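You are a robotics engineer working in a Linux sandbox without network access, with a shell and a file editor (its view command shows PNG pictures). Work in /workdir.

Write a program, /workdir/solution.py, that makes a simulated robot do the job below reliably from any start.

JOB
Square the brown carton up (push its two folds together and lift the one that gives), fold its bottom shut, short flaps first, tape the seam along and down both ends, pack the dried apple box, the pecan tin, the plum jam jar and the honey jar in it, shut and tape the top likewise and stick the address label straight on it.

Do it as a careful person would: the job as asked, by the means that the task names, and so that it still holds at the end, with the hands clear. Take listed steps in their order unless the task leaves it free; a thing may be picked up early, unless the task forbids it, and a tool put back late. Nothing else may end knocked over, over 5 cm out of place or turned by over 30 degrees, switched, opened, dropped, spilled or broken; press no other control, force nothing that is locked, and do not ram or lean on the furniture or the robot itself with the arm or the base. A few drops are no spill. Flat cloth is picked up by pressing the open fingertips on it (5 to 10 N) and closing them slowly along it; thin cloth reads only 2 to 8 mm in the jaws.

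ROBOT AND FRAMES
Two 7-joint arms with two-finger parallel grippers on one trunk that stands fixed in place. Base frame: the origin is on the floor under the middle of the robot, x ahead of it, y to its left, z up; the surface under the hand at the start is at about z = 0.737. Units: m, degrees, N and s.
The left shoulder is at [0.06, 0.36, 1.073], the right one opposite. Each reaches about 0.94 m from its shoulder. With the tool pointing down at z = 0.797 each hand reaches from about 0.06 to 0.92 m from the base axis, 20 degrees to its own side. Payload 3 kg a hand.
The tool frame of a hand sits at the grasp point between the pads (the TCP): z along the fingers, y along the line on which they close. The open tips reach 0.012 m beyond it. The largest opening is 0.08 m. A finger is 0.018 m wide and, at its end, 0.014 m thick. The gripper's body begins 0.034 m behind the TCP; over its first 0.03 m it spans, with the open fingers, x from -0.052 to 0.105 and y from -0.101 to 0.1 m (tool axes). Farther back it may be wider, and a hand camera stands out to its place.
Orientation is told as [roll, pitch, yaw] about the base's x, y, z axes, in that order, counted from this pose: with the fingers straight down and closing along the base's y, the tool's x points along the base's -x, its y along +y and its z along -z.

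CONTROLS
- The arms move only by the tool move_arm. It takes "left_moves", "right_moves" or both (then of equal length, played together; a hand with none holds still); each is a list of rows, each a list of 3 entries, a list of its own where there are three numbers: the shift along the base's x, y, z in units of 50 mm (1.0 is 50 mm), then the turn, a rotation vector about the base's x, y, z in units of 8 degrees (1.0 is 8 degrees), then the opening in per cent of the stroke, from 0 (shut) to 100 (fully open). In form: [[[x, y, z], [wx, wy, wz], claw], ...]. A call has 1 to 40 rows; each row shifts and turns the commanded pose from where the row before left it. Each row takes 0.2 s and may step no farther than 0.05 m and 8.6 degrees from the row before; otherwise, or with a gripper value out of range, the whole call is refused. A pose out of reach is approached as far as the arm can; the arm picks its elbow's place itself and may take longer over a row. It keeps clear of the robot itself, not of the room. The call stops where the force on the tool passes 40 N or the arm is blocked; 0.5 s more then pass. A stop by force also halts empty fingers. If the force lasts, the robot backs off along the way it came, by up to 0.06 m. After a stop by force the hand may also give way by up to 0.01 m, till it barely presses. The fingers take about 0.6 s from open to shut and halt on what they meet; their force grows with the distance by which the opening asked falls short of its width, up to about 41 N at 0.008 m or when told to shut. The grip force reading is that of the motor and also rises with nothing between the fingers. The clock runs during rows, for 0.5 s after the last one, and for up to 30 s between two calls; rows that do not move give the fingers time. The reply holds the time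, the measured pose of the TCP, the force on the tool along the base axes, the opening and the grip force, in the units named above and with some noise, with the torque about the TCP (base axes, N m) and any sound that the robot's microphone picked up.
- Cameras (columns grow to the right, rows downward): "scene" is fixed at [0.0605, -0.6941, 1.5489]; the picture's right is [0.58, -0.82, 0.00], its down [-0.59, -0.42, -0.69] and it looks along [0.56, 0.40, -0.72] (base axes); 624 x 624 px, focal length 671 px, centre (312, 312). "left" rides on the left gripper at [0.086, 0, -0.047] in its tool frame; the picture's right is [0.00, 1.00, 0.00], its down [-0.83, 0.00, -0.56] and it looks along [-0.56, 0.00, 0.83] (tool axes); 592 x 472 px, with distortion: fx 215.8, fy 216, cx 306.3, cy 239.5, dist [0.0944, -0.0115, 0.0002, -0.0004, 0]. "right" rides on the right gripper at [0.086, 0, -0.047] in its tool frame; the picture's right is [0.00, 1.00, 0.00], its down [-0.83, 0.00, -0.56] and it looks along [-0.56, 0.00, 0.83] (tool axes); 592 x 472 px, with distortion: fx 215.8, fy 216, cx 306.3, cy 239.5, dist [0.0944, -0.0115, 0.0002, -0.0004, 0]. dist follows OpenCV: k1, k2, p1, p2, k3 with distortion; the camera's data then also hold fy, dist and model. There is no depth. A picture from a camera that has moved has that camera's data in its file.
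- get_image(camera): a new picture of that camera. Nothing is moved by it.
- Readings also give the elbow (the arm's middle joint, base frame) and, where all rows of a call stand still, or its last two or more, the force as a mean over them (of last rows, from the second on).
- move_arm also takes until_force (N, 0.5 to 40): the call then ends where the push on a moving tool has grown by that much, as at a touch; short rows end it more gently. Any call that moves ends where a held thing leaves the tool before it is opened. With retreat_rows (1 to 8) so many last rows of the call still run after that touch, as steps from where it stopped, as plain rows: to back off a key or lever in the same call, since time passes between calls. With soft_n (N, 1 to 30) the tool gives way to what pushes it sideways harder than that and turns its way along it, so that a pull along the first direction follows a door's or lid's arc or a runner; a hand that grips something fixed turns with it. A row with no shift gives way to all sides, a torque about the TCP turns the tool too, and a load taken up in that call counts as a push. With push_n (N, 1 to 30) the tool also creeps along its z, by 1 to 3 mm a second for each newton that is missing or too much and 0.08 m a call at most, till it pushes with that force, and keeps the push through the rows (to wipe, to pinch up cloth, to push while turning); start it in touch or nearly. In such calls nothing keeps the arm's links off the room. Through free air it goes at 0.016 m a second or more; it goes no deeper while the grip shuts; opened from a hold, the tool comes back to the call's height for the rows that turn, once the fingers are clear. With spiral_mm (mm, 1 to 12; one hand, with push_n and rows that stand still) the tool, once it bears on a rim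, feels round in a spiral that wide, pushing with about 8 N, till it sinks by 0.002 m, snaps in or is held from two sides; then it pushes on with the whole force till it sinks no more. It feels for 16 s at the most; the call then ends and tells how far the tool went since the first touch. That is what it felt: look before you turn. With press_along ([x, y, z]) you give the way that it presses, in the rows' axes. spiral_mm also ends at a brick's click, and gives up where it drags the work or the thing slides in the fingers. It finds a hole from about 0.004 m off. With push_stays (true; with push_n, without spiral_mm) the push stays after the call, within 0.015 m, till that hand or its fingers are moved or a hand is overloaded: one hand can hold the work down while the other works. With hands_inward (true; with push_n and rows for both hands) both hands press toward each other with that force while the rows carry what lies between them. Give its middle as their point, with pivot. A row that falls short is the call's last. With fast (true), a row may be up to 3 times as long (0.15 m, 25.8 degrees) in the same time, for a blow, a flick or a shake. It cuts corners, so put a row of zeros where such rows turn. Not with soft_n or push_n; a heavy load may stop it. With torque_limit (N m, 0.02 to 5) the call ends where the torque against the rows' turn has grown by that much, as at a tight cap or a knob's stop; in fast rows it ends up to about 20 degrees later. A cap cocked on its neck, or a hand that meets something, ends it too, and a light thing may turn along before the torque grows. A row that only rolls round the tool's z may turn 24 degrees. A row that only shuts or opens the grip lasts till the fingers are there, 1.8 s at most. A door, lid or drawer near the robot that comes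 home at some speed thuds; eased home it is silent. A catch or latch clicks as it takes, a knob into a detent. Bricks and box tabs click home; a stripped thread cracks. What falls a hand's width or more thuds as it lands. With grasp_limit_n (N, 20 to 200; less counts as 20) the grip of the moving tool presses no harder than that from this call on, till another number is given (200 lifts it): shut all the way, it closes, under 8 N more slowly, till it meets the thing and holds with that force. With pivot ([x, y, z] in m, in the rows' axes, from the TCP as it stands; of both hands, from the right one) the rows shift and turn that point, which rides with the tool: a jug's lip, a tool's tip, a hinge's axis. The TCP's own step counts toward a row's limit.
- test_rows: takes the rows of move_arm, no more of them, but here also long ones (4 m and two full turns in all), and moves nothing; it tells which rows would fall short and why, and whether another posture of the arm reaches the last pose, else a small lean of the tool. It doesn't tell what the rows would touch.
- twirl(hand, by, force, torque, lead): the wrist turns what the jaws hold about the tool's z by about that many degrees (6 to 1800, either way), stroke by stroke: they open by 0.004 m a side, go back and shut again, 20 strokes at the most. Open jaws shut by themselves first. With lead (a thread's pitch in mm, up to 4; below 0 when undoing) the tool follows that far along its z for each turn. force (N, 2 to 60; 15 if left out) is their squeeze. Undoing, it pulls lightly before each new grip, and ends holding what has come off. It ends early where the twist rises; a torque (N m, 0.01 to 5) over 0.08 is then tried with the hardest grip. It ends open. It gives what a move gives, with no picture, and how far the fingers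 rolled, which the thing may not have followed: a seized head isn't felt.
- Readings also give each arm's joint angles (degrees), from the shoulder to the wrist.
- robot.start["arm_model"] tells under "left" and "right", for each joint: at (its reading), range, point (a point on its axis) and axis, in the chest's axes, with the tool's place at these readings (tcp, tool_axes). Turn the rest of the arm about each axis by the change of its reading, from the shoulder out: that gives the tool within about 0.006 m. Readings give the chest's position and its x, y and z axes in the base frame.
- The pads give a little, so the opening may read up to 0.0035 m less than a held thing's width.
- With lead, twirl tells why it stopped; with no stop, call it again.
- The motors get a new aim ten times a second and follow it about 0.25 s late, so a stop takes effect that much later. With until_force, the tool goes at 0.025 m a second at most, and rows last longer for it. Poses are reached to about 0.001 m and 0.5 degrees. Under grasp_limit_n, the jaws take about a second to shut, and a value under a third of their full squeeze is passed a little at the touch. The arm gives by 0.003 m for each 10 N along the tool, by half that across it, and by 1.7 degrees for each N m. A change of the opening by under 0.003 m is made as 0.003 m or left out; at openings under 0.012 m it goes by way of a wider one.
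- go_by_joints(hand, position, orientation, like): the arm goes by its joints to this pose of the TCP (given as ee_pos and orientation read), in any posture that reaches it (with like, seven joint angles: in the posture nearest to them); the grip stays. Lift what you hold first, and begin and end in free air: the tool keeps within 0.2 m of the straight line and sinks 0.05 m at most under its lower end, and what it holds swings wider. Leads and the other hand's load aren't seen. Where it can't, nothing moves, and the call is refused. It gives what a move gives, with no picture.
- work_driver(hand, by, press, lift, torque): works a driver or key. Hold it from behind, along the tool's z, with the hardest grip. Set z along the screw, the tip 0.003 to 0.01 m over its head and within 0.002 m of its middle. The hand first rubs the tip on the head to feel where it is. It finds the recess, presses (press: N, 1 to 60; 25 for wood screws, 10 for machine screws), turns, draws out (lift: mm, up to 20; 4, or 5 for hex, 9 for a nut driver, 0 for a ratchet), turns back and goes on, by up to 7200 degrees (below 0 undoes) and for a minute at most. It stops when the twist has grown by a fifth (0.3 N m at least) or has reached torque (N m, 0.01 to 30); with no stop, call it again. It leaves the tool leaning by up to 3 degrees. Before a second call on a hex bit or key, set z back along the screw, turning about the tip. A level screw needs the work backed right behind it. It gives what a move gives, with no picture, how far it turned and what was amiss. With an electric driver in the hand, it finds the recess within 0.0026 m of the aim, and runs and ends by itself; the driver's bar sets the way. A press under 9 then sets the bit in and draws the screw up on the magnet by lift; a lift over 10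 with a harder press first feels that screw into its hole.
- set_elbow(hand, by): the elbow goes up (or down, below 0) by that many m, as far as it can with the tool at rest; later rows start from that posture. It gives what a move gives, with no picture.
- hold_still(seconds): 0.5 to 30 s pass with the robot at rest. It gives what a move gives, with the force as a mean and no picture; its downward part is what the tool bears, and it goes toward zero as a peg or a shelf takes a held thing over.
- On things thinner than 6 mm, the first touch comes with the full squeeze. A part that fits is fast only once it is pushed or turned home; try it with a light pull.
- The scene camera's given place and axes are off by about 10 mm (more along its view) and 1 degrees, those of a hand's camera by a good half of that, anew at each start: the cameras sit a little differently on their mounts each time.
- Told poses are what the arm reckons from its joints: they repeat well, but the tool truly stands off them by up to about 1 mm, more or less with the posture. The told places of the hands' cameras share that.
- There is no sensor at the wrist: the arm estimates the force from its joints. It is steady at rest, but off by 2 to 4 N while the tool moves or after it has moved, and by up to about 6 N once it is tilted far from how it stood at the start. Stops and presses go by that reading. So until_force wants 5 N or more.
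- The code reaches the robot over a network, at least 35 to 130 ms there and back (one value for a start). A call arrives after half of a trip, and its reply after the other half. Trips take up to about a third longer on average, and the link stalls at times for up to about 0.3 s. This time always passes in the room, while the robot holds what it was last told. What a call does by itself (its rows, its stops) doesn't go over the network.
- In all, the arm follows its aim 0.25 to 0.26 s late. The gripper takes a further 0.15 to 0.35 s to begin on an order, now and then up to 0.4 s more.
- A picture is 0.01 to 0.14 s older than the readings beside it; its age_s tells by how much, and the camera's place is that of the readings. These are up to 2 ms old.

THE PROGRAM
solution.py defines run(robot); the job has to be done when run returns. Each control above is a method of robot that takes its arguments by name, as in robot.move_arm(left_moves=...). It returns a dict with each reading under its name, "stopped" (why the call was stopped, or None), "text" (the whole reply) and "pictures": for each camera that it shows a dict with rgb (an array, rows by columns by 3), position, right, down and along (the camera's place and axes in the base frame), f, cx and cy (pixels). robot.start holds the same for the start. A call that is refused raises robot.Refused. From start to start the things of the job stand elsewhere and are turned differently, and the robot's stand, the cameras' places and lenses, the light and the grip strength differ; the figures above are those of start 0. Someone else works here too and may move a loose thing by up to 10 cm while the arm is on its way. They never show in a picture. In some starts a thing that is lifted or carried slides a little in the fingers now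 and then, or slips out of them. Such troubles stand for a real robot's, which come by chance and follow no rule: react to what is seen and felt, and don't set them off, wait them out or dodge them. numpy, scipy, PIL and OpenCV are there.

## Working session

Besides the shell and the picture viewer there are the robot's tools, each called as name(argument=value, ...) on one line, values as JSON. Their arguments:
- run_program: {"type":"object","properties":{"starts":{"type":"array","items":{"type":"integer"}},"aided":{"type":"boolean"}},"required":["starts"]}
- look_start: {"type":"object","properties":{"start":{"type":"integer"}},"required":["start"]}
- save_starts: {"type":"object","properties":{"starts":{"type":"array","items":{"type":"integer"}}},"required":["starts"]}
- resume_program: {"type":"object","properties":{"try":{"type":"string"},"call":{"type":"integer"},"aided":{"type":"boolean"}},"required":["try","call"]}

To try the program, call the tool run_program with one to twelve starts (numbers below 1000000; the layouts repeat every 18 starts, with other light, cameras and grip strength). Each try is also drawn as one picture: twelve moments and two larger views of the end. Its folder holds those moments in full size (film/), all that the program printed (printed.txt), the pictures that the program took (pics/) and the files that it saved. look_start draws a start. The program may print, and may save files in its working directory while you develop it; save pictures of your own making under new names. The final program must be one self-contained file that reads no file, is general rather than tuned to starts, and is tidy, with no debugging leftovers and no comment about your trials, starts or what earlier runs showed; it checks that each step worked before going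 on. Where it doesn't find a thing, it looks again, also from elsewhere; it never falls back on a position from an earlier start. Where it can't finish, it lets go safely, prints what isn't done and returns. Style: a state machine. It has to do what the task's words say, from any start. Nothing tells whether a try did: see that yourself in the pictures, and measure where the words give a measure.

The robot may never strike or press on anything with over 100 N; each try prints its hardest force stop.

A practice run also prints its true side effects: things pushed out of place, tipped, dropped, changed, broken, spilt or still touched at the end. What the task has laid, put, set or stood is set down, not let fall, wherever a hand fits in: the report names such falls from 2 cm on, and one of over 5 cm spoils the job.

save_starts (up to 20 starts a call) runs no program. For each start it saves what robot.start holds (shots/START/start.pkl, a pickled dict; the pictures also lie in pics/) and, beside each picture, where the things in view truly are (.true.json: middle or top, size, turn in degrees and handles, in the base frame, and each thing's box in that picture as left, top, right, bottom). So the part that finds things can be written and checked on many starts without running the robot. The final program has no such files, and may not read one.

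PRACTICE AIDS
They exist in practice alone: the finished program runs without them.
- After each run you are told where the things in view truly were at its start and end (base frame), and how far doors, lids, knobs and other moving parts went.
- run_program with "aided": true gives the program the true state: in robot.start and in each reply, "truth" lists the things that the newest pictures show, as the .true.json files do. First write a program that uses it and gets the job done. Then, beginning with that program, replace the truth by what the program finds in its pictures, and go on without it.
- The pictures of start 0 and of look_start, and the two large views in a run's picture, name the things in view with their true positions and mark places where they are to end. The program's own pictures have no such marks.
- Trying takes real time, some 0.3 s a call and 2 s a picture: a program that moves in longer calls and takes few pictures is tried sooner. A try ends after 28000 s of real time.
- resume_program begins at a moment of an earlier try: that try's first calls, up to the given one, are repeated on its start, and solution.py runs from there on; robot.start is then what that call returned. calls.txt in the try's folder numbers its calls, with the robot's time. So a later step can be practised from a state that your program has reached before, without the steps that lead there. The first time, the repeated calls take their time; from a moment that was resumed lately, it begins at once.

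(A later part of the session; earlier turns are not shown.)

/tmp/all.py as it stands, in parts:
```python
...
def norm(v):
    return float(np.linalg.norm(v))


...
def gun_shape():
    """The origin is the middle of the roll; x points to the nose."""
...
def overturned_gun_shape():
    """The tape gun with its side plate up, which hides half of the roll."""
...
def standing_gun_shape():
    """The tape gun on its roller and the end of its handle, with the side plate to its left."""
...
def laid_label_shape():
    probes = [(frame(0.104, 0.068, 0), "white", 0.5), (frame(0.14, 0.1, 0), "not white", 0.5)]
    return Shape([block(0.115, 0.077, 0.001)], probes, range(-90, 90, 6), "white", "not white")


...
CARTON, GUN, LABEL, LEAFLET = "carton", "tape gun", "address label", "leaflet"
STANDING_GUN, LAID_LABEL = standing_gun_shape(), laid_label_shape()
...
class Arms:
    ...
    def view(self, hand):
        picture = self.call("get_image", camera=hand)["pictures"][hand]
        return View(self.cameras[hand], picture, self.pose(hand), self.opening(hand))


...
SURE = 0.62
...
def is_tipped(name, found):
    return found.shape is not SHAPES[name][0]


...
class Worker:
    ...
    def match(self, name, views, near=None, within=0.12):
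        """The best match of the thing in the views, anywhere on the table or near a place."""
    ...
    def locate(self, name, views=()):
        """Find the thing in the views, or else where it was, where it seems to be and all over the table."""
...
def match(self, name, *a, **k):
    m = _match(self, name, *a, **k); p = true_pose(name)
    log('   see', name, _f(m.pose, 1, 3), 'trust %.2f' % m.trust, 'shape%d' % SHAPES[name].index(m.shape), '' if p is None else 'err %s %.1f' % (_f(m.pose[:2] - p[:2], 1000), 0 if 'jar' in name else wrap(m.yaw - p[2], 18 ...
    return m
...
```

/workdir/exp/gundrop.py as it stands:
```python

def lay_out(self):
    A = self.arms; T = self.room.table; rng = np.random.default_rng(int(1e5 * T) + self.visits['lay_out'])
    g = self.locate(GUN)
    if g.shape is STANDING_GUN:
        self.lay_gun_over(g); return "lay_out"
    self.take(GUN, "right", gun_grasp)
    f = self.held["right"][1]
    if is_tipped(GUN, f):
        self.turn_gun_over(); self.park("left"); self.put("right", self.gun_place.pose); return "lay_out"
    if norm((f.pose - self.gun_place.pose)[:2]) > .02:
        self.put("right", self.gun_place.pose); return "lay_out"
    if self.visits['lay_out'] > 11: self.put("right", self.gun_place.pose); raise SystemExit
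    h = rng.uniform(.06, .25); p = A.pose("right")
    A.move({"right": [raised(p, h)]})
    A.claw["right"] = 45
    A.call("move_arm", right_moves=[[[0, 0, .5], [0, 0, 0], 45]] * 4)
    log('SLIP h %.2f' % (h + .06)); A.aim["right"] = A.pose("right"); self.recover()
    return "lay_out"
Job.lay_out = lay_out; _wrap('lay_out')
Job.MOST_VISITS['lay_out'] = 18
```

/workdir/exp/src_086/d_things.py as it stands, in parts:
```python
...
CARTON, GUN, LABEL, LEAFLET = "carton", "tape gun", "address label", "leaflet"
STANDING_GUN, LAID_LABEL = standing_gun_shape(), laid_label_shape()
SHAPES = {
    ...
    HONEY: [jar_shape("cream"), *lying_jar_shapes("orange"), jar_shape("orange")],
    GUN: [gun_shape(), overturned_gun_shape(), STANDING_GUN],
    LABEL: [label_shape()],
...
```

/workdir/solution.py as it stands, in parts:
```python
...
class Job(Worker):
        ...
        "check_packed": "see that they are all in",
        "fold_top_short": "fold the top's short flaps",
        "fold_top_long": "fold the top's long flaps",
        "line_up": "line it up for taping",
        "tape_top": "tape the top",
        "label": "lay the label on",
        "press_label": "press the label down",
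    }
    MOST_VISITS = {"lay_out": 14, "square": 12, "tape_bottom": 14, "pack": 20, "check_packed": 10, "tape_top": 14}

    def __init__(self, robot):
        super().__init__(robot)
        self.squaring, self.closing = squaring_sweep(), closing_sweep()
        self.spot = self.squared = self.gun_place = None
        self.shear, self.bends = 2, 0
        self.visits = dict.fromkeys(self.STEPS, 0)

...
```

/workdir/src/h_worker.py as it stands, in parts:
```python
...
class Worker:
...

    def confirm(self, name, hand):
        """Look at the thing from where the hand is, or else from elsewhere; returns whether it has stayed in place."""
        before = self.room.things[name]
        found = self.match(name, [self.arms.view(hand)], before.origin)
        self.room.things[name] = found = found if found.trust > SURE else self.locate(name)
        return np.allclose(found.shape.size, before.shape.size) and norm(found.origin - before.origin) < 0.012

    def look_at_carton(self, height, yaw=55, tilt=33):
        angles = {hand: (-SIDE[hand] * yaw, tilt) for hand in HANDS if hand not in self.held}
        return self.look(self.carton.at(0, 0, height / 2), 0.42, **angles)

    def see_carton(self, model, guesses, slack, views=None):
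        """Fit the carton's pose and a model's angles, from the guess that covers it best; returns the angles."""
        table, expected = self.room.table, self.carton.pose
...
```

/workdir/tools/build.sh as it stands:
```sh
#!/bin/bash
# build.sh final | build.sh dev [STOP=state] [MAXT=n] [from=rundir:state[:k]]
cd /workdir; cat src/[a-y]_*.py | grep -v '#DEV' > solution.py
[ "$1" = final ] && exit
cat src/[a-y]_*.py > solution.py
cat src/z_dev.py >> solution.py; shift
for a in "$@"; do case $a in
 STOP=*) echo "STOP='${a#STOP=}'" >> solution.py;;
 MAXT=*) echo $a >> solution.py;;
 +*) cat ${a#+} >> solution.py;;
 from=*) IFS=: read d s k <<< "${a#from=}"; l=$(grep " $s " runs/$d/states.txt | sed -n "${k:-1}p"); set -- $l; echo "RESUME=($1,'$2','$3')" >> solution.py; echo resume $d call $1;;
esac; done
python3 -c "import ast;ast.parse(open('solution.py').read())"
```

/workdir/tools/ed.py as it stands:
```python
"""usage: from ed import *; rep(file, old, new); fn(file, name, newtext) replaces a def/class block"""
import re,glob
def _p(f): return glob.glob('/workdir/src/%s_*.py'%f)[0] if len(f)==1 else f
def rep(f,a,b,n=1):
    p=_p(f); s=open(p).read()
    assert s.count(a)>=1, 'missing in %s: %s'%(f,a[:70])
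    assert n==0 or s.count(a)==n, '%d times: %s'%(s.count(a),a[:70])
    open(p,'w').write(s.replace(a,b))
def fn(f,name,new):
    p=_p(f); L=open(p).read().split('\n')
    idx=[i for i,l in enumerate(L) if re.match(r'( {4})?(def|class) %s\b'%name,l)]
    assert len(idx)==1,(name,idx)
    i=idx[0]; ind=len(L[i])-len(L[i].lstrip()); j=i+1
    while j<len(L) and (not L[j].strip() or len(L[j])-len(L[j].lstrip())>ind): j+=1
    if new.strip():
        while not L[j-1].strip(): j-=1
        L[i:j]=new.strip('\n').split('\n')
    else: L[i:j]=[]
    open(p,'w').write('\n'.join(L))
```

run_program(starts=[2012,1135,1137,1139,1141], aided=true)

```text
start 2012: the program ran to its end; ended at 339 s after 192 calls; force stops 0; side effects: none; picture: runs/088_start2012/film.png
truly, at the start (base frame, m): brown carton middle [0.48, -0.347, 0.737], turned -83.0 degrees; dried apple box middle [0.462, 0.089, 0.752], turned -113.0 degrees; brown carton inside top [0.436, -0.353, 0.824], turned -83.0 degrees; pecan tin middle [0.577, -0.002, 0.75], turned 118.0 degrees; plum jam jar middle [0.489, -0.14, 0.764], turned -73.0 degrees; honey jar middle [0.435, -0.057, 0.764], turned -179.0 degrees; address label middle [0.701, -0.041, 0.81], turned -99.0 degrees; brown carton left bottom flap middle [0.386, -0.323, 0.744], turned to 0.0 degrees (shut 90.0, open 0.0); brown carton left wall middle [0.476, -0.312, 0.744], turned to 2.0 degrees (shut 90.0, open 0.0); brown carton front bottom flap middle [0.387, -0.358, 0.737], turned to 0.0 degrees (shut 90.0, open 0.0); brown carton left top flap middle [0.565, -0.301, 0.744], turned to 0.0 degrees (shut 90.0, open 0.0); brown carton front top flap middle [0.573, -0.336, 0.737], turned to 0.0 degrees (shut 90.0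, open 0.0); brown carton back bottom flap middle [0.407, -0.527, 0.747], turned to 0.0 degrees (shut 90.0, open 0.0); brown carton back wall middle [0.5, -0.516, 0.747], turned to 178.0 degrees (shut 90.0, open 0.0); label feeder middle [0.727, -0.045, 0.773], turned -99.0 degrees; brown carton back top flap middle [0.594, -0.504, 0.747], turned to 0.0 degrees (shut 90.0, open 0.0)
truly, at the end (base frame, m): brown carton middle [0.48, -0.347, 0.737], turned -83.0 degrees; dried apple box middle [0.462, 0.089, 0.752], turned -113.0 degrees; brown carton inside top [0.436, -0.353, 0.824], turned -83.0 degrees; pecan tin middle [0.577, -0.002, 0.75], turned 118.0 degrees; plum jam jar middle [0.489, -0.14, 0.764], turned -73.0 degrees; honey jar middle [0.435, -0.057, 0.764], turned -179.0 degrees; address label middle [0.701, -0.041, 0.81], turned -99.0 degrees; red tape gun middle [0.591, -0.703, 0.764], turned -1.0 degrees; brown carton right wall middle [0.505, -0.551, 0.74], turned to 2.0 degrees (shut 90.0, open 0.0); brown carton right top flap middle [0.594, -0.54, 0.74], turned to -0.0 degrees (shut 90.0, open 0.0); brown carton right bottom flap middle [0.415, -0.561, 0.74], turned to -0.1 degrees (shut 90.0, open 0.0); brown carton back wall middle [0.5, -0.516, 0.747], turned to 178.0 degrees (shut 90.0, open 0.0); brown carton back top flap middle [0.594, -0.504, 0.747], turned to 0.0 degrees (shut 90.0, open 0.0); brown carton back bottom flap middle [0.407, -0.527, 0.746], turned to 0.4 degrees (shut 90.0, open 0.0); brown carton front top flap middle [0.573, -0.336, 0.737], turned to -0.0 degrees (shut 90.0, open 0.0); brown carton front bottom flap middle [0.387, -0.358, 0.737], turned to -0.0 degrees (shut 90.0, open 0.0)
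truly, parts that move: brown carton left bottom flap turns from 90 (shut) to 0 (open) degrees: 0 at the start, 0 to 0 on the way, 0 at the end; brown carton left wall turns from 90 (shut) to 0 (open) degrees: 2 at the start, 2 to 2 on the way, 2 at the end; brown carton front bottom flap turns from 90 (shut) to 0 (open) degrees: 0 at the start, 0 to 0 on the way, -0 at the end; brown carton left top flap turns from 90 (shut) to 0 (open) degrees: 0 at the start, 0 to 0 on the way, 0 at the end; brown carton front top flap turns from 90 (shut) to 0 (open) degrees: 0 at the start, 0 to 0 on the way, -0 at the end; brown carton back bottom flap turns from 90 (shut) to 0 (open) degrees: 0 at the start, 0 to 0.4 on the way, 0.4 at the end; brown carton back wall turns from 90 (shut) to 0 (open) degrees: 178 at the start, 178 to 178 on the way, 178 at the end; brown carton back top flap turns from 90 (shut) to 0 (open) degrees: 0 at the start, 0 to 0 on the way, 0 at the end
Trying to make room for the carton: stopped in row 3 (right hand): the held thing left the tool; the commanded pose is now the measured one

start 1135: the program ran to its end; ended at 466 s after 243 calls; force stops 0; side effects: none; picture: runs/088_start1135/film.png
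truly, at the start (base frame, m): brown carton middle [0.588, -0.268, 0.735], turned -81.0 degrees; dried apple box middle [0.553, 0.027, 0.75], turned -87.0 degrees; brown carton inside top [0.544, -0.275, 0.822], turned -81.0 degrees; pecan tin middle [0.668, 0.029, 0.748], turned -162.0 degrees; plum jam jar middle [0.579, -0.08, 0.762], turned 87.0 degrees; honey jar middle [0.465, -0.135, 0.762], turned -51.0 degrees; address label middle [0.849, -0.068, 0.809], turned -77.0 degrees; brown carton back bottom flap middle [0.521, -0.45, 0.745], turned to 0.0 degrees (shut 90.0, open 0.0); brown carton front bottom flap middle [0.495, -0.282, 0.735], turned to 0.0 degrees (shut 90.0, open 0.0); brown carton left bottom flap middle [0.493, -0.247, 0.742], turned to 0.0 degrees (shut 90.0, open 0.0); brown carton right bottom flap middle [0.53, -0.484, 0.738], turned to -0.0 degrees (shut 90.0, open 0.0); brown carton back wall middle [0.614, -0.436, 0.745], turned to 178.0 degrees (shut 90.0, open 0.0); brown carton left wall middle [0.582, -0.233, 0.742], turned to 2.0 degrees (shut 90.0, open 0.0); label feeder middle [0.874, -0.062, 0.771], turned -77.0 degrees; brown carton right wall middle [0.619, -0.471, 0.738], turned to 2.0 degrees (shut 90.0, open 0.0); brown carton left top flap middle [0.671, -0.22, 0.742], turned to 0.0 degrees (shut 90.0, open 0.0)
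truly, at the end (base frame, m): dried apple box middle [0.553, 0.027, 0.75], turned -87.0 degrees; brown carton inside top [0.544, -0.275, 0.822], turned -81.0 degrees; pecan tin middle [0.668, 0.029, 0.748], turned -162.0 degrees; plum jam jar middle [0.579, -0.08, 0.762], turned 87.0 degrees; honey jar middle [0.465, -0.135, 0.762], turned -51.0 degrees; address label middle [0.849, -0.068, 0.809], turned -77.0 degrees; red tape gun middle [0.712, -0.708, 0.762], turned -10.0 degrees; brown carton right wall middle [0.619, -0.471, 0.738], turned to 2.0 degrees (shut 90.0, open 0.0); brown carton right top flap middle [0.708, -0.457, 0.738], turned to -0.0 degrees (shut 90.0, open 0.0); brown carton right bottom flap middle [0.53, -0.484, 0.738], turned to -0.0 degrees (shut 90.0, open 0.0); brown carton back wall middle [0.614, -0.436, 0.745], turned to 178.0 degrees (shut 90.0, open 0.0); brown carton back top flap middle [0.706, -0.422, 0.745], turned to 0.0 degrees (shut 90.0, open 0.0); brown carton back bottom flap middle [0.521, -0.45, 0.745], turned to 0.0 degrees (shut 90.0, open 0.0); leaflet middle [0.945, -0.383, 0.866], turned -89.0 degrees
truly, parts that move: brown carton back bottom flap turns from 90 (shut) to 0 (open) degrees: 0 at the start, 0 to 0 on the way, 0 at the end; brown carton front bottom flap turns from 90 (shut) to 0 (open) degrees: 0 at the start, 0 to 0 on the way, 0 at the end; brown carton left bottom flap turns from 90 (shut) to 0 (open) degrees: 0 at the start, 0 to 0 on the way, 0 at the end; brown carton right bottom flap turns from 90 (shut) to 0 (open) degrees: -0 at the start, -0 to -0 on the way, -0 at the end; brown carton back wall turns from 90 (shut) to 0 (open) degrees: 178 at the start, 178 to 178 on the way, 178 at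 the end; brown carton left wall turns from 90 (shut) to 0 (open) degrees: 2 at the start, 2 to 2 on the way, 2 at the end; brown carton right wall turns from 90 (shut) to 0 (open) degrees: 2 at the start, 2 to 2 on the way, 2 at the end; brown carton left top flap turns from 90 (shut) to 0 (open) degrees: 0 at the start, 0 to 0 on the way, 0 at the end
Trying to make room for the carton: the fingers do not get round the tape gun

start 1137: the program ran to its end; ended at 309 s after 177 calls; force stops 0; side effects: none; picture: runs/088_start1137/film.png
truly, at the start (base frame, m): brown carton middle [0.637, -0.069, 0.739], turned -83.0 degrees; dried apple box middle [0.531, 0.323, 0.754], turned 49.0 degrees; brown carton inside top [0.593, -0.075, 0.826], turned -83.0 degrees; pecan tin middle [0.662, 0.188, 0.752], turned 19.0 degrees; plum jam jar middle [0.628, 0.27, 0.766], turned 92.0 degrees; honey jar middle [0.555, 0.163, 0.766], turned 120.0 degrees; address label middle [0.788, 0.193, 0.812], turned -109.0 degrees; brown carton back bottom flap middle [0.565, -0.25, 0.749], turned to 0.0 degrees (shut 90.0, open 0.0); brown carton back wall middle [0.658, -0.238, 0.749], turned to 178.0 degrees (shut 90.0, open 0.0); brown carton front bottom flap middle [0.544, -0.081, 0.739], turned to 0.0 degrees (shut 90.0, open 0.0); brown carton back top flap middle [0.752, -0.226, 0.749], turned to 0.0 degrees (shut 90.0, open 0.0); brown carton left bottom flap middle [0.543, -0.046, 0.746], turned to 0.0 degrees (shut 90.0, open 0.0); brown carton left wall middle [0.633, -0.035, 0.746], turned to 2.0 degrees (shut 90.0, open 0.0); label feeder middle [0.812, 0.184, 0.775], turned -109.0 degrees; brown carton front top flap middle [0.73,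 -0.058, 0.739], turned to 0.0 degrees (shut 90.0, open 0.0); brown carton left top flap middle [0.722, -0.023, 0.746], turned to 0.0 degrees (shut 90.0, open 0.0)
truly, at the end (base frame, m): brown carton middle [0.637, -0.069, 0.739], turned -83.0 degrees; dried apple box middle [0.531, 0.323, 0.754], turned 49.0 degrees; brown carton inside top [0.593, -0.075, 0.826], turned -83.0 degrees; pecan tin middle [0.662, 0.188, 0.752], turned 19.0 degrees; plum jam jar middle [0.628, 0.27, 0.766], turned 92.0 degrees; honey jar middle [0.555, 0.163, 0.766], turned 120.0 degrees; address label middle [0.788, 0.193, 0.812], turned -109.0 degrees; red tape gun middle [0.68, -0.515, 0.766], turned 21.0 degrees; brown carton right bottom flap middle [0.574, -0.284, 0.742], turned to -0.0 degrees (shut 90.0, open 0.0); brown carton right wall middle [0.663, -0.273, 0.742], turned to 2.0 degrees (shut 90.0, open 0.0); brown carton back bottom flap middle [0.565, -0.25, 0.749], turned to 0.0 degrees (shut 90.0, open 0.0); brown carton back wall middle [0.658, -0.238, 0.749], turned to 178.0 degrees (shut 90.0, open 0.0); brown carton right top flap middle [0.752, -0.261, 0.742], turned to -0.0 degrees (shut 90.0, open 0.0); brown carton back top flap middle [0.752, -0.226, 0.749], turned to 0.0 degrees (shut 90.0, open 0.0); feeder pane middle [0.729, -0.967, 0.789], turned 2.0 degrees
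truly, parts that move: brown carton back bottom flap turns from 90 (shut) to 0 (open) degrees: 0 at the start, 0 to 0 on the way, 0 at the end; brown carton back wall turns from 90 (shut) to 0 (open) degrees: 178 at the start, 178 to 178 on the way, 178 at the end; brown carton front bottom flap turns from 90 (shut) to 0 (open) degrees: 0 at the start, 0 to 0 on the way, 0 at the end; brown carton back top flap turns from 90 (shut) to 0 (open) degrees: 0 at the start, 0 to 0 on the way, 0 at the end; brown carton left bottom flap turns from 90 (shut) to 0 (open) degrees: 0 at the start, 0 to 0 on the way, 0 at the end; brown carton left wall turns from 90 (shut) to 0 (open) degrees: 2 at the start, 2 to 2 on the way, 2 at the end; brown carton front top flap turns from 90 (shut) to 0 (open) degrees: 0 at the start, 0 to 0 on the way, 0 at the end; brown carton left top flap turns from 90 (shut) to 0 (open) degrees: 0 at the start, 0 to 0 on the way, 0 at the end
Trying to make room for the carton: stopped in row 4 (right hand): the held thing left the tool; the commanded pose is now the measured one
Trying to make room for the carton: stopped in row 3 (right hand): the held thing left the tool; the commanded pose is now the measured one

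start 1139: the program ran to its end; ended at 366 s after 193 calls; force stops 0; side effects: none; picture: runs/088_start1139/film.png
truly, at the start (base frame, m): brown carton middle [0.622, -0.127, 0.733], turned -90.0 degrees; dried apple box middle [0.473, 0.182, 0.748], turned -56.0 degrees; brown carton inside top [0.577, -0.127, 0.82], turned -90.0 degrees; pecan tin middle [0.586, 0.219, 0.746], turned -176.0 degrees; plum jam jar middle [0.573, 0.138, 0.76], turned -98.0 degrees; honey jar middle [0.476, 0.031, 0.76], turned -84.0 degrees; address label middle [0.714, 0.138, 0.806], turned -90.0 degrees; label feeder middle [0.74, 0.138, 0.769], turned -90.0 degrees; brown carton back bottom flap middle [0.527, -0.296, 0.743], turned to 0.0 degrees (shut 90.0, open 0.0); brown carton right bottom flap middle [0.531, -0.331, 0.736], turned to -0.0 degrees (shut 90.0, open 0.0); brown carton back wall middle [0.621, -0.297, 0.743], turned to 178.0 degrees (shut 90.0, open 0.0); brown carton front bottom flap middle [0.528, -0.126, 0.733], turned to 0.0 degrees (shut 90.0, open 0.0); brown carton left bottom flap middle [0.532, -0.091, 0.74], turned to 0.0 degrees (shut 90.0, open 0.0); brown carton right wall middle [0.621, -0.332, 0.736], turned to 2.0 degrees (shut 90.0, open 0.0); strainer hopper middle [0.701, 0.608, 0.767], turned -90.0 degrees; brown carton left wall middle [0.622, -0.092, 0.74], turned to 2.0 degrees (shut 90.0, open 0.0)
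truly, at the end (base frame, m): dried apple box middle [0.473, 0.182, 0.748], turned -56.0 degrees; brown carton inside top [0.578, -0.127, 0.82], turned -90.0 degrees; pecan tin middle [0.586, 0.219, 0.746], turned -176.0 degrees; plum jam jar middle [0.573, 0.138, 0.76], turned -98.0 degrees; honey jar middle [0.476, 0.031, 0.76], turned -84.0 degrees; address label middle [0.714, 0.138, 0.806], turned -90.0 degrees; red tape gun middle [0.631, -0.545, 0.76], turned 9.0 degrees; brown carton right wall middle [0.621, -0.332, 0.736], turned to 2.0 degrees (shut 90.0, open 0.0); brown carton right bottom flap middle [0.531, -0.331, 0.736], turned to -0.1 degrees (shut 90.0, open 0.0); brown carton right top flap middle [0.711, -0.333, 0.736], turned to 0.3 degrees (shut 90.0, open 0.0); brown carton back wall middle [0.621, -0.297, 0.743], turned to 178.0 degrees (shut 90.0, open 0.0); brown carton back bottom flap middle [0.527, -0.296, 0.742], turned to 0.4 degrees (shut 90.0, open 0.0); brown carton back top flap middle [0.715, -0.297, 0.743], turned to 0.1 degrees (shut 90.0, open 0.0)
truly, parts that move: brown carton back bottom flap turns from 90 (shut) to 0 (open) degrees: 0 at the start, 0 to 0.4 on the way, 0.4 at the end; brown carton right bottom flap turns from 90 (shut) to 0 (open) degrees: -0 at the start, -0.1 to 0.3 on the way, -0.1 at the end; brown carton back wall turns from 90 (shut) to 0 (open) degrees: 178 at the start, 178 to 178 on the way, 178 at the end; brown carton front bottom flap turns from 90 (shut) to 0 (open) degrees: 0 at the start, 0 to 0.2 on the way, 0.2 at the end; brown carton left bottom flap turns from 90 (shut) to 0 (open) degrees: 0 at the start, 0 to 0.1 on the way, 0.1 at the end; brown carton right wall turns from 90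 (shut) to 0 (open) degrees: 2 at the start, 2 to 2 on the way, 2 at the end; brown carton left wall turns from 90 (shut) to 0 (open) degrees: 2 at the start, 2 to 2 on the way, 2 at the end; brown carton right top flap turns from 90 (shut) to 0 (open) degrees: -0 at the start, -0 to 0.3 on the way, 0.3 at the end
Trying to make room for the carton: stopped in row 5 (right hand): the held thing left the tool; the commanded pose is now the measured one

start 1141: the program ran to its end; ended at 393 s after 203 calls; force stops 0; side effects: none; picture: runs/088_start1141/film.png
truly, at the start (base frame, m): brown carton middle [0.65, -0.17, 0.741], turned -122.0 degrees; dried apple box middle [0.461, 0.055, 0.757], turned -97.0 degrees; brown carton inside top [0.612, -0.146, 0.828], turned -122.0 degrees; pecan tin middle [0.513, 0.206, 0.755], turned 119.0 degrees; plum jam jar middle [0.414, 0.244, 0.768], turned 98.0 degrees; honey jar middle [0.452, -0.094, 0.768], turned -88.0 degrees; address label middle [0.697, 0.105, 0.815], turned -69.0 degrees; brown carton back bottom flap middle [0.481, -0.265, 0.751], turned to 0.0 degrees (shut 90.0, open 0.0); brown carton right bottom flap middle [0.466, -0.297, 0.744], turned to -0.0 degrees (shut 90.0, open 0.0); brown carton back wall middle [0.561, -0.314, 0.751], turned to 178.0 degrees (shut 90.0, open 0.0); brown carton front bottom flap middle [0.571, -0.12, 0.741], turned to 0.0 degrees (shut 90.0, open 0.0); brown carton left bottom flap middle [0.592, -0.093, 0.748], turned to 0.0 degrees (shut 90.0, open 0.0); brown carton right wall middle [0.542, -0.344, 0.744], turned to 2.0 degrees (shut 90.0, open 0.0); brown carton left wall middle [0.669, -0.14, 0.748], turned to 2.0 degrees (shut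 90.0, open 0.0); label feeder middle [0.722, 0.114, 0.777], turned -69.0 degrees; brown carton back top flap middle [0.641, -0.364, 0.751], turned to 0.0 degrees (shut 90.0, open 0.0)
truly, at the end (base frame, m): dried apple box middle [0.461, 0.055, 0.757], turned -97.0 degrees; brown carton inside top [0.612, -0.146, 0.828], turned -122.0 degrees; pecan tin middle [0.513, 0.206, 0.755], turned 119.0 degrees; plum jam jar middle [0.414, 0.244, 0.768], turned 98.0 degrees; honey jar middle [0.452, -0.094, 0.768], turned -88.0 degrees; address label middle [0.697, 0.105, 0.815], turned -69.0 degrees; red tape gun middle [0.64, -0.545, 0.769], turned 24.0 degrees; brown carton right top flap middle [0.617, -0.391, 0.744], turned to -0.0 degrees (shut 90.0, open 0.0); brown carton back top flap middle [0.639, -0.364, 0.751], turned to 0.4 degrees (shut 90.0, open 0.0); brown carton right wall middle [0.541, -0.344, 0.744], turned to 2.0 degrees (shut 90.0, open 0.0); brown carton back wall middle [0.56, -0.314, 0.751], turned to 178.0 degrees (shut 90.0, open 0.0); brown carton right bottom flap middle [0.465, -0.296, 0.744], turned to 0.1 degrees (shut 90.0, open 0.0); brown carton back bottom flap middle [0.48, -0.264, 0.751], turned to 0.1 degrees (shut 90.0, open 0.0); brown carton front top flap middle [0.729, -0.22, 0.741], turned to 0.0 degrees (shut 90.0, open 0.0); strainer hopper middle [0.62, 0.583, 0.776], turned -87.0 degrees; brown carton left top flap middle [0.745, -0.188, 0.748], turned to 0.1 degrees (shut 90.0, open 0.0)
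truly, parts that move: brown carton back bottom flap turns from 90 (shut) to 0 (open) degrees: 0 at the start, 0 to 0.1 on the way, 0.1 at the end; brown carton right bottom flap turns from 90 (shut) to 0 (open) degrees: -0 at the start, -0 to 0.1 on the way, 0.1 at the end; brown carton back wall turns from 90 (shut) to 0 (open) degrees: 178 at the start, 178 to 178 on the way, 178 at the end; brown carton front bottom flap turns from 90 (shut) to 0 (open) degrees: 0 at the start, 0 to 0 on the way, 0 at the end; brown carton left bottom flap turns from 90 (shut) to 0 (open) degrees: 0 at the start, 0 to 0.1 on the way, 0.1 at the end; brown carton right wall turns from 90 (shut) to 0 (open) degrees: 2 at the start, 2 to 2 on the way, 2 at the end; brown carton left wall turns from 90 (shut) to 0 (open) degrees: 2 at the start, 2 to 2 on the way, 2 at the end; brown carton back top flap turns from 90 (shut) to 0 (open) degrees: 0 at the start, 0 to 0.4 on the way, 0.4 at the end
```

```bash
cd /workdir; tools/build.sh final; for d in runs/088_*; do echo $d; grep -E "shape[12]|TROUBLE|hand_over.*(!!|F-?[0-9]{2})|take.*!!" $d/log.txt | sed -E 's/ c[-0-9,]+ y.*t90//; s/see tape gun//' | cut -c1-110; done
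```

```text
runs/088_start1135
    0.649,-0.777,51.766 trust 0.83 shape1 err 2,1 -0.2 
    0.653,-0.765,52.960 trust 0.72 shape1 err 6,12 1.0 
    0.652,-0.766,52.865 trust 0.68 shape1 err 6,12 0.9 
    0.690,-0.822,349.427 trust 0.83 shape1 err 1,-1 -0.6 
    0.705,-0.820,350.766 trust 0.65 shape1 err 15,1 0.8 
    0.685,-0.818,350.331 trust 0.64 shape1 err -5,3 0.3 
    0.707,-0.820,350.999 trust 0.66 shape1 err 17,1 1.0 
    0.689,-0.819,350.359 trust 0.66 shape1 err -1,3 0.4 
    0.707,-0.820,350.953 trust 0.71 shape1 err 17,1 1.0 
TROUBLE lay_out the fingers do not get round the tape gun
    0.690,-0.821,349.554 trust 0.84 shape1 err 0,0 -0.4 
    0.705,-0.820,350.809 trust 0.66 shape1 err 15,1 0.8 
    0.689,-0.819,350.410 trust 0.65 shape1 err -1,3 0.4 
    0.690,-0.819,350.386 trust 0.64 shape1 err 0,3 0.4 
runs/088_start1137
TROUBLE lay_out stopped in row 4 (right hand): the held thing left the tool; the commanded pose is now the mea
TROUBLE lay_out stopped in row 3 (right hand): the held thing left the tool; the commanded pose is now the mea
runs/088_start1139
TROUBLE lay_out stopped in row 5 (right hand): the held thing left the tool; the commanded pose is now the mea
    0.476,-0.476,90.364 trust 0.78 shape1 err -1,1 0.4 
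    0.500,-0.439,71.659 trust 0.45 shape2 err 24,38 -18.3 
    0.477,-0.477,89.749 trust 0.80 shape1 err 0,0 -0.3 
runs/088_start1141
   see plum jam jar 0.413,0.252,271.247 trust 0.62 shape2 err -1,8 0.0 
   see plum jam jar 0.413,0.252,271.228 trust 0.62 shape2 err -1,8 0.0 
    0.636,-0.559,353.619 trust 0.64 shape2 err -2,-0 1.6 
    0.647,-0.501,9.269 trust 0.75 shape1 err 2,-0 -0.7 
    0.643,-0.500,11.378 trust 0.57 shape1 err -2,0 1.4 
    0.646,-0.502,10.012 trust 0.74 shape1 err 1,-2 0.0 
runs/088_start2012
#111 take R 556,-750,794 F-0,1,2 w0  c480,-347,737 y-83 t0 !! stopped in row 3 (right hand): the held thing le
TROUBLE lay_out stopped in row 3 (right hand): the held thing left the tool; the commanded pose is now the mea
```

```bash
cd /workdir/tools; cat > _e.py <<'EOF'
from ed import *
fn('h','confirm','''
    def confirm(self, name, hand):
        """Look at the thing from where the hand is, or else from elsewhere; returns whether it has stayed in place.

        The overturned tape gun shows its place more exactly from afar, so that place is kept.
        """
        before = self.room.things[name]
        found = self.match(name, [self.arms.view(hand)], before.origin)
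        if name == GUN and is_tipped(GUN, before) and found.shape is before.shape and norm(found.origin - before.origin) < 0.025:
            return True
        self.room.things[name] = found = found if found.trust > SURE else self.locate(name)
        return np.allclose(found.shape.size, before.shape.size) and norm(found.origin - before.origin) < 0.012
'''.replace("""if name == GUN and is_tipped(GUN, before) and found.shape is before.shape and norm""","""if found.shape is before.shape is OVERTURNED_GUN and norm"""))
rep('d','STANDING_GUN, LAID_LABEL = standing_gun_shape(), laid_label_shape()','OVERTURNED_GUN, STANDING_GUN, LAID_LABEL = overturned_gun_shape(), standing_gun_shape(), laid_label_shape()')
rep('d','[gun_shape(), overturned_gun_shape(), STANDING_GUN]','[gun_shape(), OVERTURNED_GUN, STANDING_GUN]')
EOF
python3 _e.py; rm _e.py; cd ..; grep -n "is_tipped" src/*.py; grep -n -E "^==|TROUBLE" runs/088_start1135/log.txt | cut -c1-50 | paste -s -d' '; grep -B1 -A14 "shape1 err 0,3" runs/088_start1135/log.txt | sed -E 's/ c[-0-9,]+ y.*t[0-9]+//' | cut -c1-130
```

```text
src/h_worker.py:19:def is_tipped(name, found):
src/h_worker.py:24:    return (vec(-0.1, 0.027, 0.027), GUN_GRASP[1]) if is_tipped(GUN, found) else GUN_GRASP
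src/i_job.py:364:        if taped and not (lost or astray or is_tipped(GUN, gun)):
src/i_job.py:371:        if is_tipped(GUN, taken):
1:== survey @0 t0 real0 43:== lay_out @25 t52 real57 60:== lay_out @38 t79 real82 77:== lay_out @51 t101 real101 95:== lay_out @63 t121 real121 112:== lay_out @76 t143 real138 127:== lay_out @88 t161 real155 145:== lay_out @102 t184 real174 160:== lay_out @114 t204 real192 178:== lay_out @128 t227 real212 195:== lay_out @141 t248 real230 231:== lay_out @171 t327 real341 250:== lay_out @185 t352 real367 269:TROUBLE lay_out the fingers do not get round t 274:== lay_out @200 t372 real385 311:== lay_out @231 t448 real471
#208 pic right
   see tape gun 0.690,-0.819,350.386 trust 0.64 shape1 err 0,3 0.4 
#209 >hover R 596,-776,820 F-1,-2,-1 w48    
#210 take R 596,-775,762 F0,1,1 w48    
#211 take R 596,-775,762 F-0,0,1 w22    
#212 take R 597,-776,791 F-0,0,-4 w22 M0.2,0.4,0.0    
#213 >turn_gun_over R 643,-89,1033 F2,-1,-6 w22 lw2   
#214 >turn_gun_over R 660,139,1113 F0,0,-5 w22 M0.1,0.3,-0.4    
#215 >turn_gun_over L 660,139,1244 F-2,0,2 w56    
#216 turn_gun_over L 660,140,1193 F1,-2,0 w56    
#217 turn_gun_over L 660,140,1193 F2,-0,2 w22    
#218 turn_gun_over R 659,140,1113 F1,0,-1 w56    
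#219 turn_gun_over R 668,30,1114 F1,0,-0 w56 M-0.1,0.3,-0.3    
#220 turn_gun_over L 660,140,1194 F1,1,2 w22    
#221 turn_gun_over R 660,140,1101 F1,-1,-0 w56    
#222 turn_gun_over R 659,140,1101 F-1,-1,-1 w22    
```

```bash
cd /workdir/tools; cat > _e.py <<'EOF'
from ed import *
fn('h','is_tipped','')
rep('h','if is_tipped(GUN, found) else','if found.shape is OVERTURNED_GUN else')
rep('i','astray or is_tipped(GUN, gun))','astray or gun.shape is OVERTURNED_GUN)')
rep('i','if is_tipped(GUN, taken):','if taken.shape is OVERTURNED_GUN:')
rep('i','''    MOST_VISITS = {"lay_out": 14, "square": 12, "tape_bottom": 14,''','''    MOST_VISITS = {"lay_out": 14, "square": 12, "tape_bottom": 14,''')
EOF
python3 _e.py; rm _e.py; cd ..; sed -i 's/is_tipped(GUN, f)/f.shape is OVERTURNED_GUN/' exp/gundrop.py; sed -n 12,28p src/h_worker.py; tools/build.sh dev MAXT=6 from=088_start1135:lay_out:12 +exp/gundrop.py; echo "Job.MOST_VISITS['lay_out'] = 2" >> solution.py
```

```text
def claw_for(found):
    """The opening that lets the fingers down on both sides of one of the goods."""
    return (found.shape.size[1] + 0.013) / 0.0008


def gun_grasp(found):
    return (vec(-0.1, 0.027, 0.027), GUN_GRASP[1]) if found.shape is OVERTURNED_GUN else GUN_GRASP


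def upright(right, left, far, near):
    return resting(carton(90, SHUT, (right, far, left, near)))


class Worker:
    """The skills that the steps of the job share."""
resume 088_start1135 call 185
```

resume_program(try="088_start1135", call=185, aided=true)

```text
start 1135: the program ran to its end; ended at 453 s after 41 calls; force stops 0; side effects: none; picture: runs/089_start1135/film.png
truly, at the start (base frame, m): brown carton middle [0.588, -0.268, 0.735], turned -81.0 degrees; dried apple box middle [0.553, 0.027, 0.75], turned -87.0 degrees; brown carton inside top [0.544, -0.275, 0.822], turned -81.0 degrees; pecan tin middle [0.668, 0.029, 0.748], turned -162.0 degrees; plum jam jar middle [0.579, -0.08, 0.762], turned 87.0 degrees; honey jar middle [0.465, -0.135, 0.762], turned -51.0 degrees; address label middle [0.849, -0.068, 0.809], turned -77.0 degrees; brown carton back bottom flap middle [0.521, -0.45, 0.745], turned to 0.0 degrees (shut 90.0, open 0.0); brown carton front bottom flap middle [0.495, -0.282, 0.735], turned to 0.0 degrees (shut 90.0, open 0.0); brown carton left bottom flap middle [0.493, -0.247, 0.742], turned to 0.0 degrees (shut 90.0, open 0.0); brown carton right bottom flap middle [0.53, -0.484, 0.738], turned to -0.0 degrees (shut 90.0, open 0.0); brown carton back wall middle [0.614, -0.436, 0.745], turned to 178.0 degrees (shut 90.0, open 0.0); brown carton left wall middle [0.582, -0.233, 0.742], turned to 2.0 degrees (shut 90.0, open 0.0); label feeder middle [0.874, -0.062, 0.771], turned -77.0 degrees; brown carton right wall middle [0.619, -0.471, 0.738], turned to 2.0 degrees (shut 90.0, open 0.0); brown carton left top flap middle [0.671, -0.22, 0.742], turned to 0.0 degrees (shut 90.0, open 0.0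)
truly, at the end (base frame, m): brown carton middle [0.588, -0.268, 0.735], turned -81.0 degrees; dried apple box middle [0.553, 0.027, 0.75], turned -87.0 degrees; brown carton inside top [0.544, -0.275, 0.822], turned -81.0 degrees; pecan tin middle [0.668, 0.029, 0.748], turned -162.0 degrees; plum jam jar middle [0.579, -0.08, 0.762], turned 87.0 degrees; honey jar middle [0.465, -0.135, 0.762], turned -51.0 degrees; address label middle [0.849, -0.068, 0.809], turned -77.0 degrees; brown carton right bottom flap middle [0.53, -0.484, 0.738], turned to -0.0 degrees (shut 90.0, open 0.0); brown carton back bottom flap middle [0.521, -0.45, 0.745], turned to 0.0 degrees (shut 90.0, open 0.0)
truly, parts that move: brown carton back bottom flap turns from 90 (shut) to 0 (open) degrees: 0 at the start, 0 to 0 on the way, 0 at the end; brown carton front bottom flap turns from 90 (shut) to 0 (open) degrees: 0 at the start, 0 to 0 on the way, 0 at the end; brown carton left bottom flap turns from 90 (shut) to 0 (open) degrees: 0 at the start, 0 to 0 on the way, 0 at the end; brown carton right bottom flap turns from 90 (shut) to 0 (open) degrees: -0 at the start, -0 to -0 on the way, -0 at the end; brown carton back wall turns from 90 (shut) to 0 (open) degrees: 178 at the start, 178 to 178 on the way, 178 at the end; brown carton left wall turns from 90 (shut) to 0 (open) degrees: 2 at the start, 2 to 2 on the way, 2 at the end; brown carton right wall turns from 90 (shut) to 0 (open) degrees: 2 at the start, 2 to 2 on the way, 2 at the end; brown carton left top flap turns from 90 (shut) to 0 (open) degrees: 0 at the start, 0 to 0 on the way, 0 at the end
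Not done: make room for the carton; square the carton up; stand it bottom up; fold the bottom's short flaps; turn it for taping; fold the bottom's long flaps; tape the bottom; turn it upright; open it for packing; pack the goods; see that they are all in; fold the top's short flaps; fold the top's long flaps; line it up for taping; tape the top; lay the label on; press the label down
```

```bash
cd /workdir; grep -E "^==|see tape|TROUBLE|!!| put " runs/089_start1135/log.txt | sed -E 's/ c[-0-9,]+ y.*t[0-9]+//' | cut -c1-120; tools/build.sh final; cp solution.py exp/final_090.py; rm -rf exp/src_090; cp -r src exp/src_090; grep -n -E "log\(|DEV|truth|globals" solution.py; awk 'length>127' solution.py; python3 -c "import solution; print('ok')"; wc -l solution.py
```

```text
== lay_out @185 t352 real287
   see tape gun 0.691,-0.822,349.410 trust 0.83 shape1 err 1,-1 -0.6 
   see tape gun 0.706,-0.820,350.815 trust 0.66 shape1 err 16,1 0.8 
#210 put R 659,-716,763 F-1,-1,2 w22 M-0.1,-0.5,-0.0   
#212 put R 660,-715,833 F-0,-1,-0 w48   
== lay_out @212 t429 real374
   see tape gun 0.752,-0.704,350.310 trust 0.85 shape0 err 2,0 0.3 
   see tape gun 0.748,-0.704,350.206 trust 0.81 shape0 err -1,1 0.2 
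#222 lay_out R 657,-716,1120 F0,-2,-1 w36 e101  !! heard: thud 
156:    level = np.log(rgb + 4.0)
ok
2209 solution.py
```

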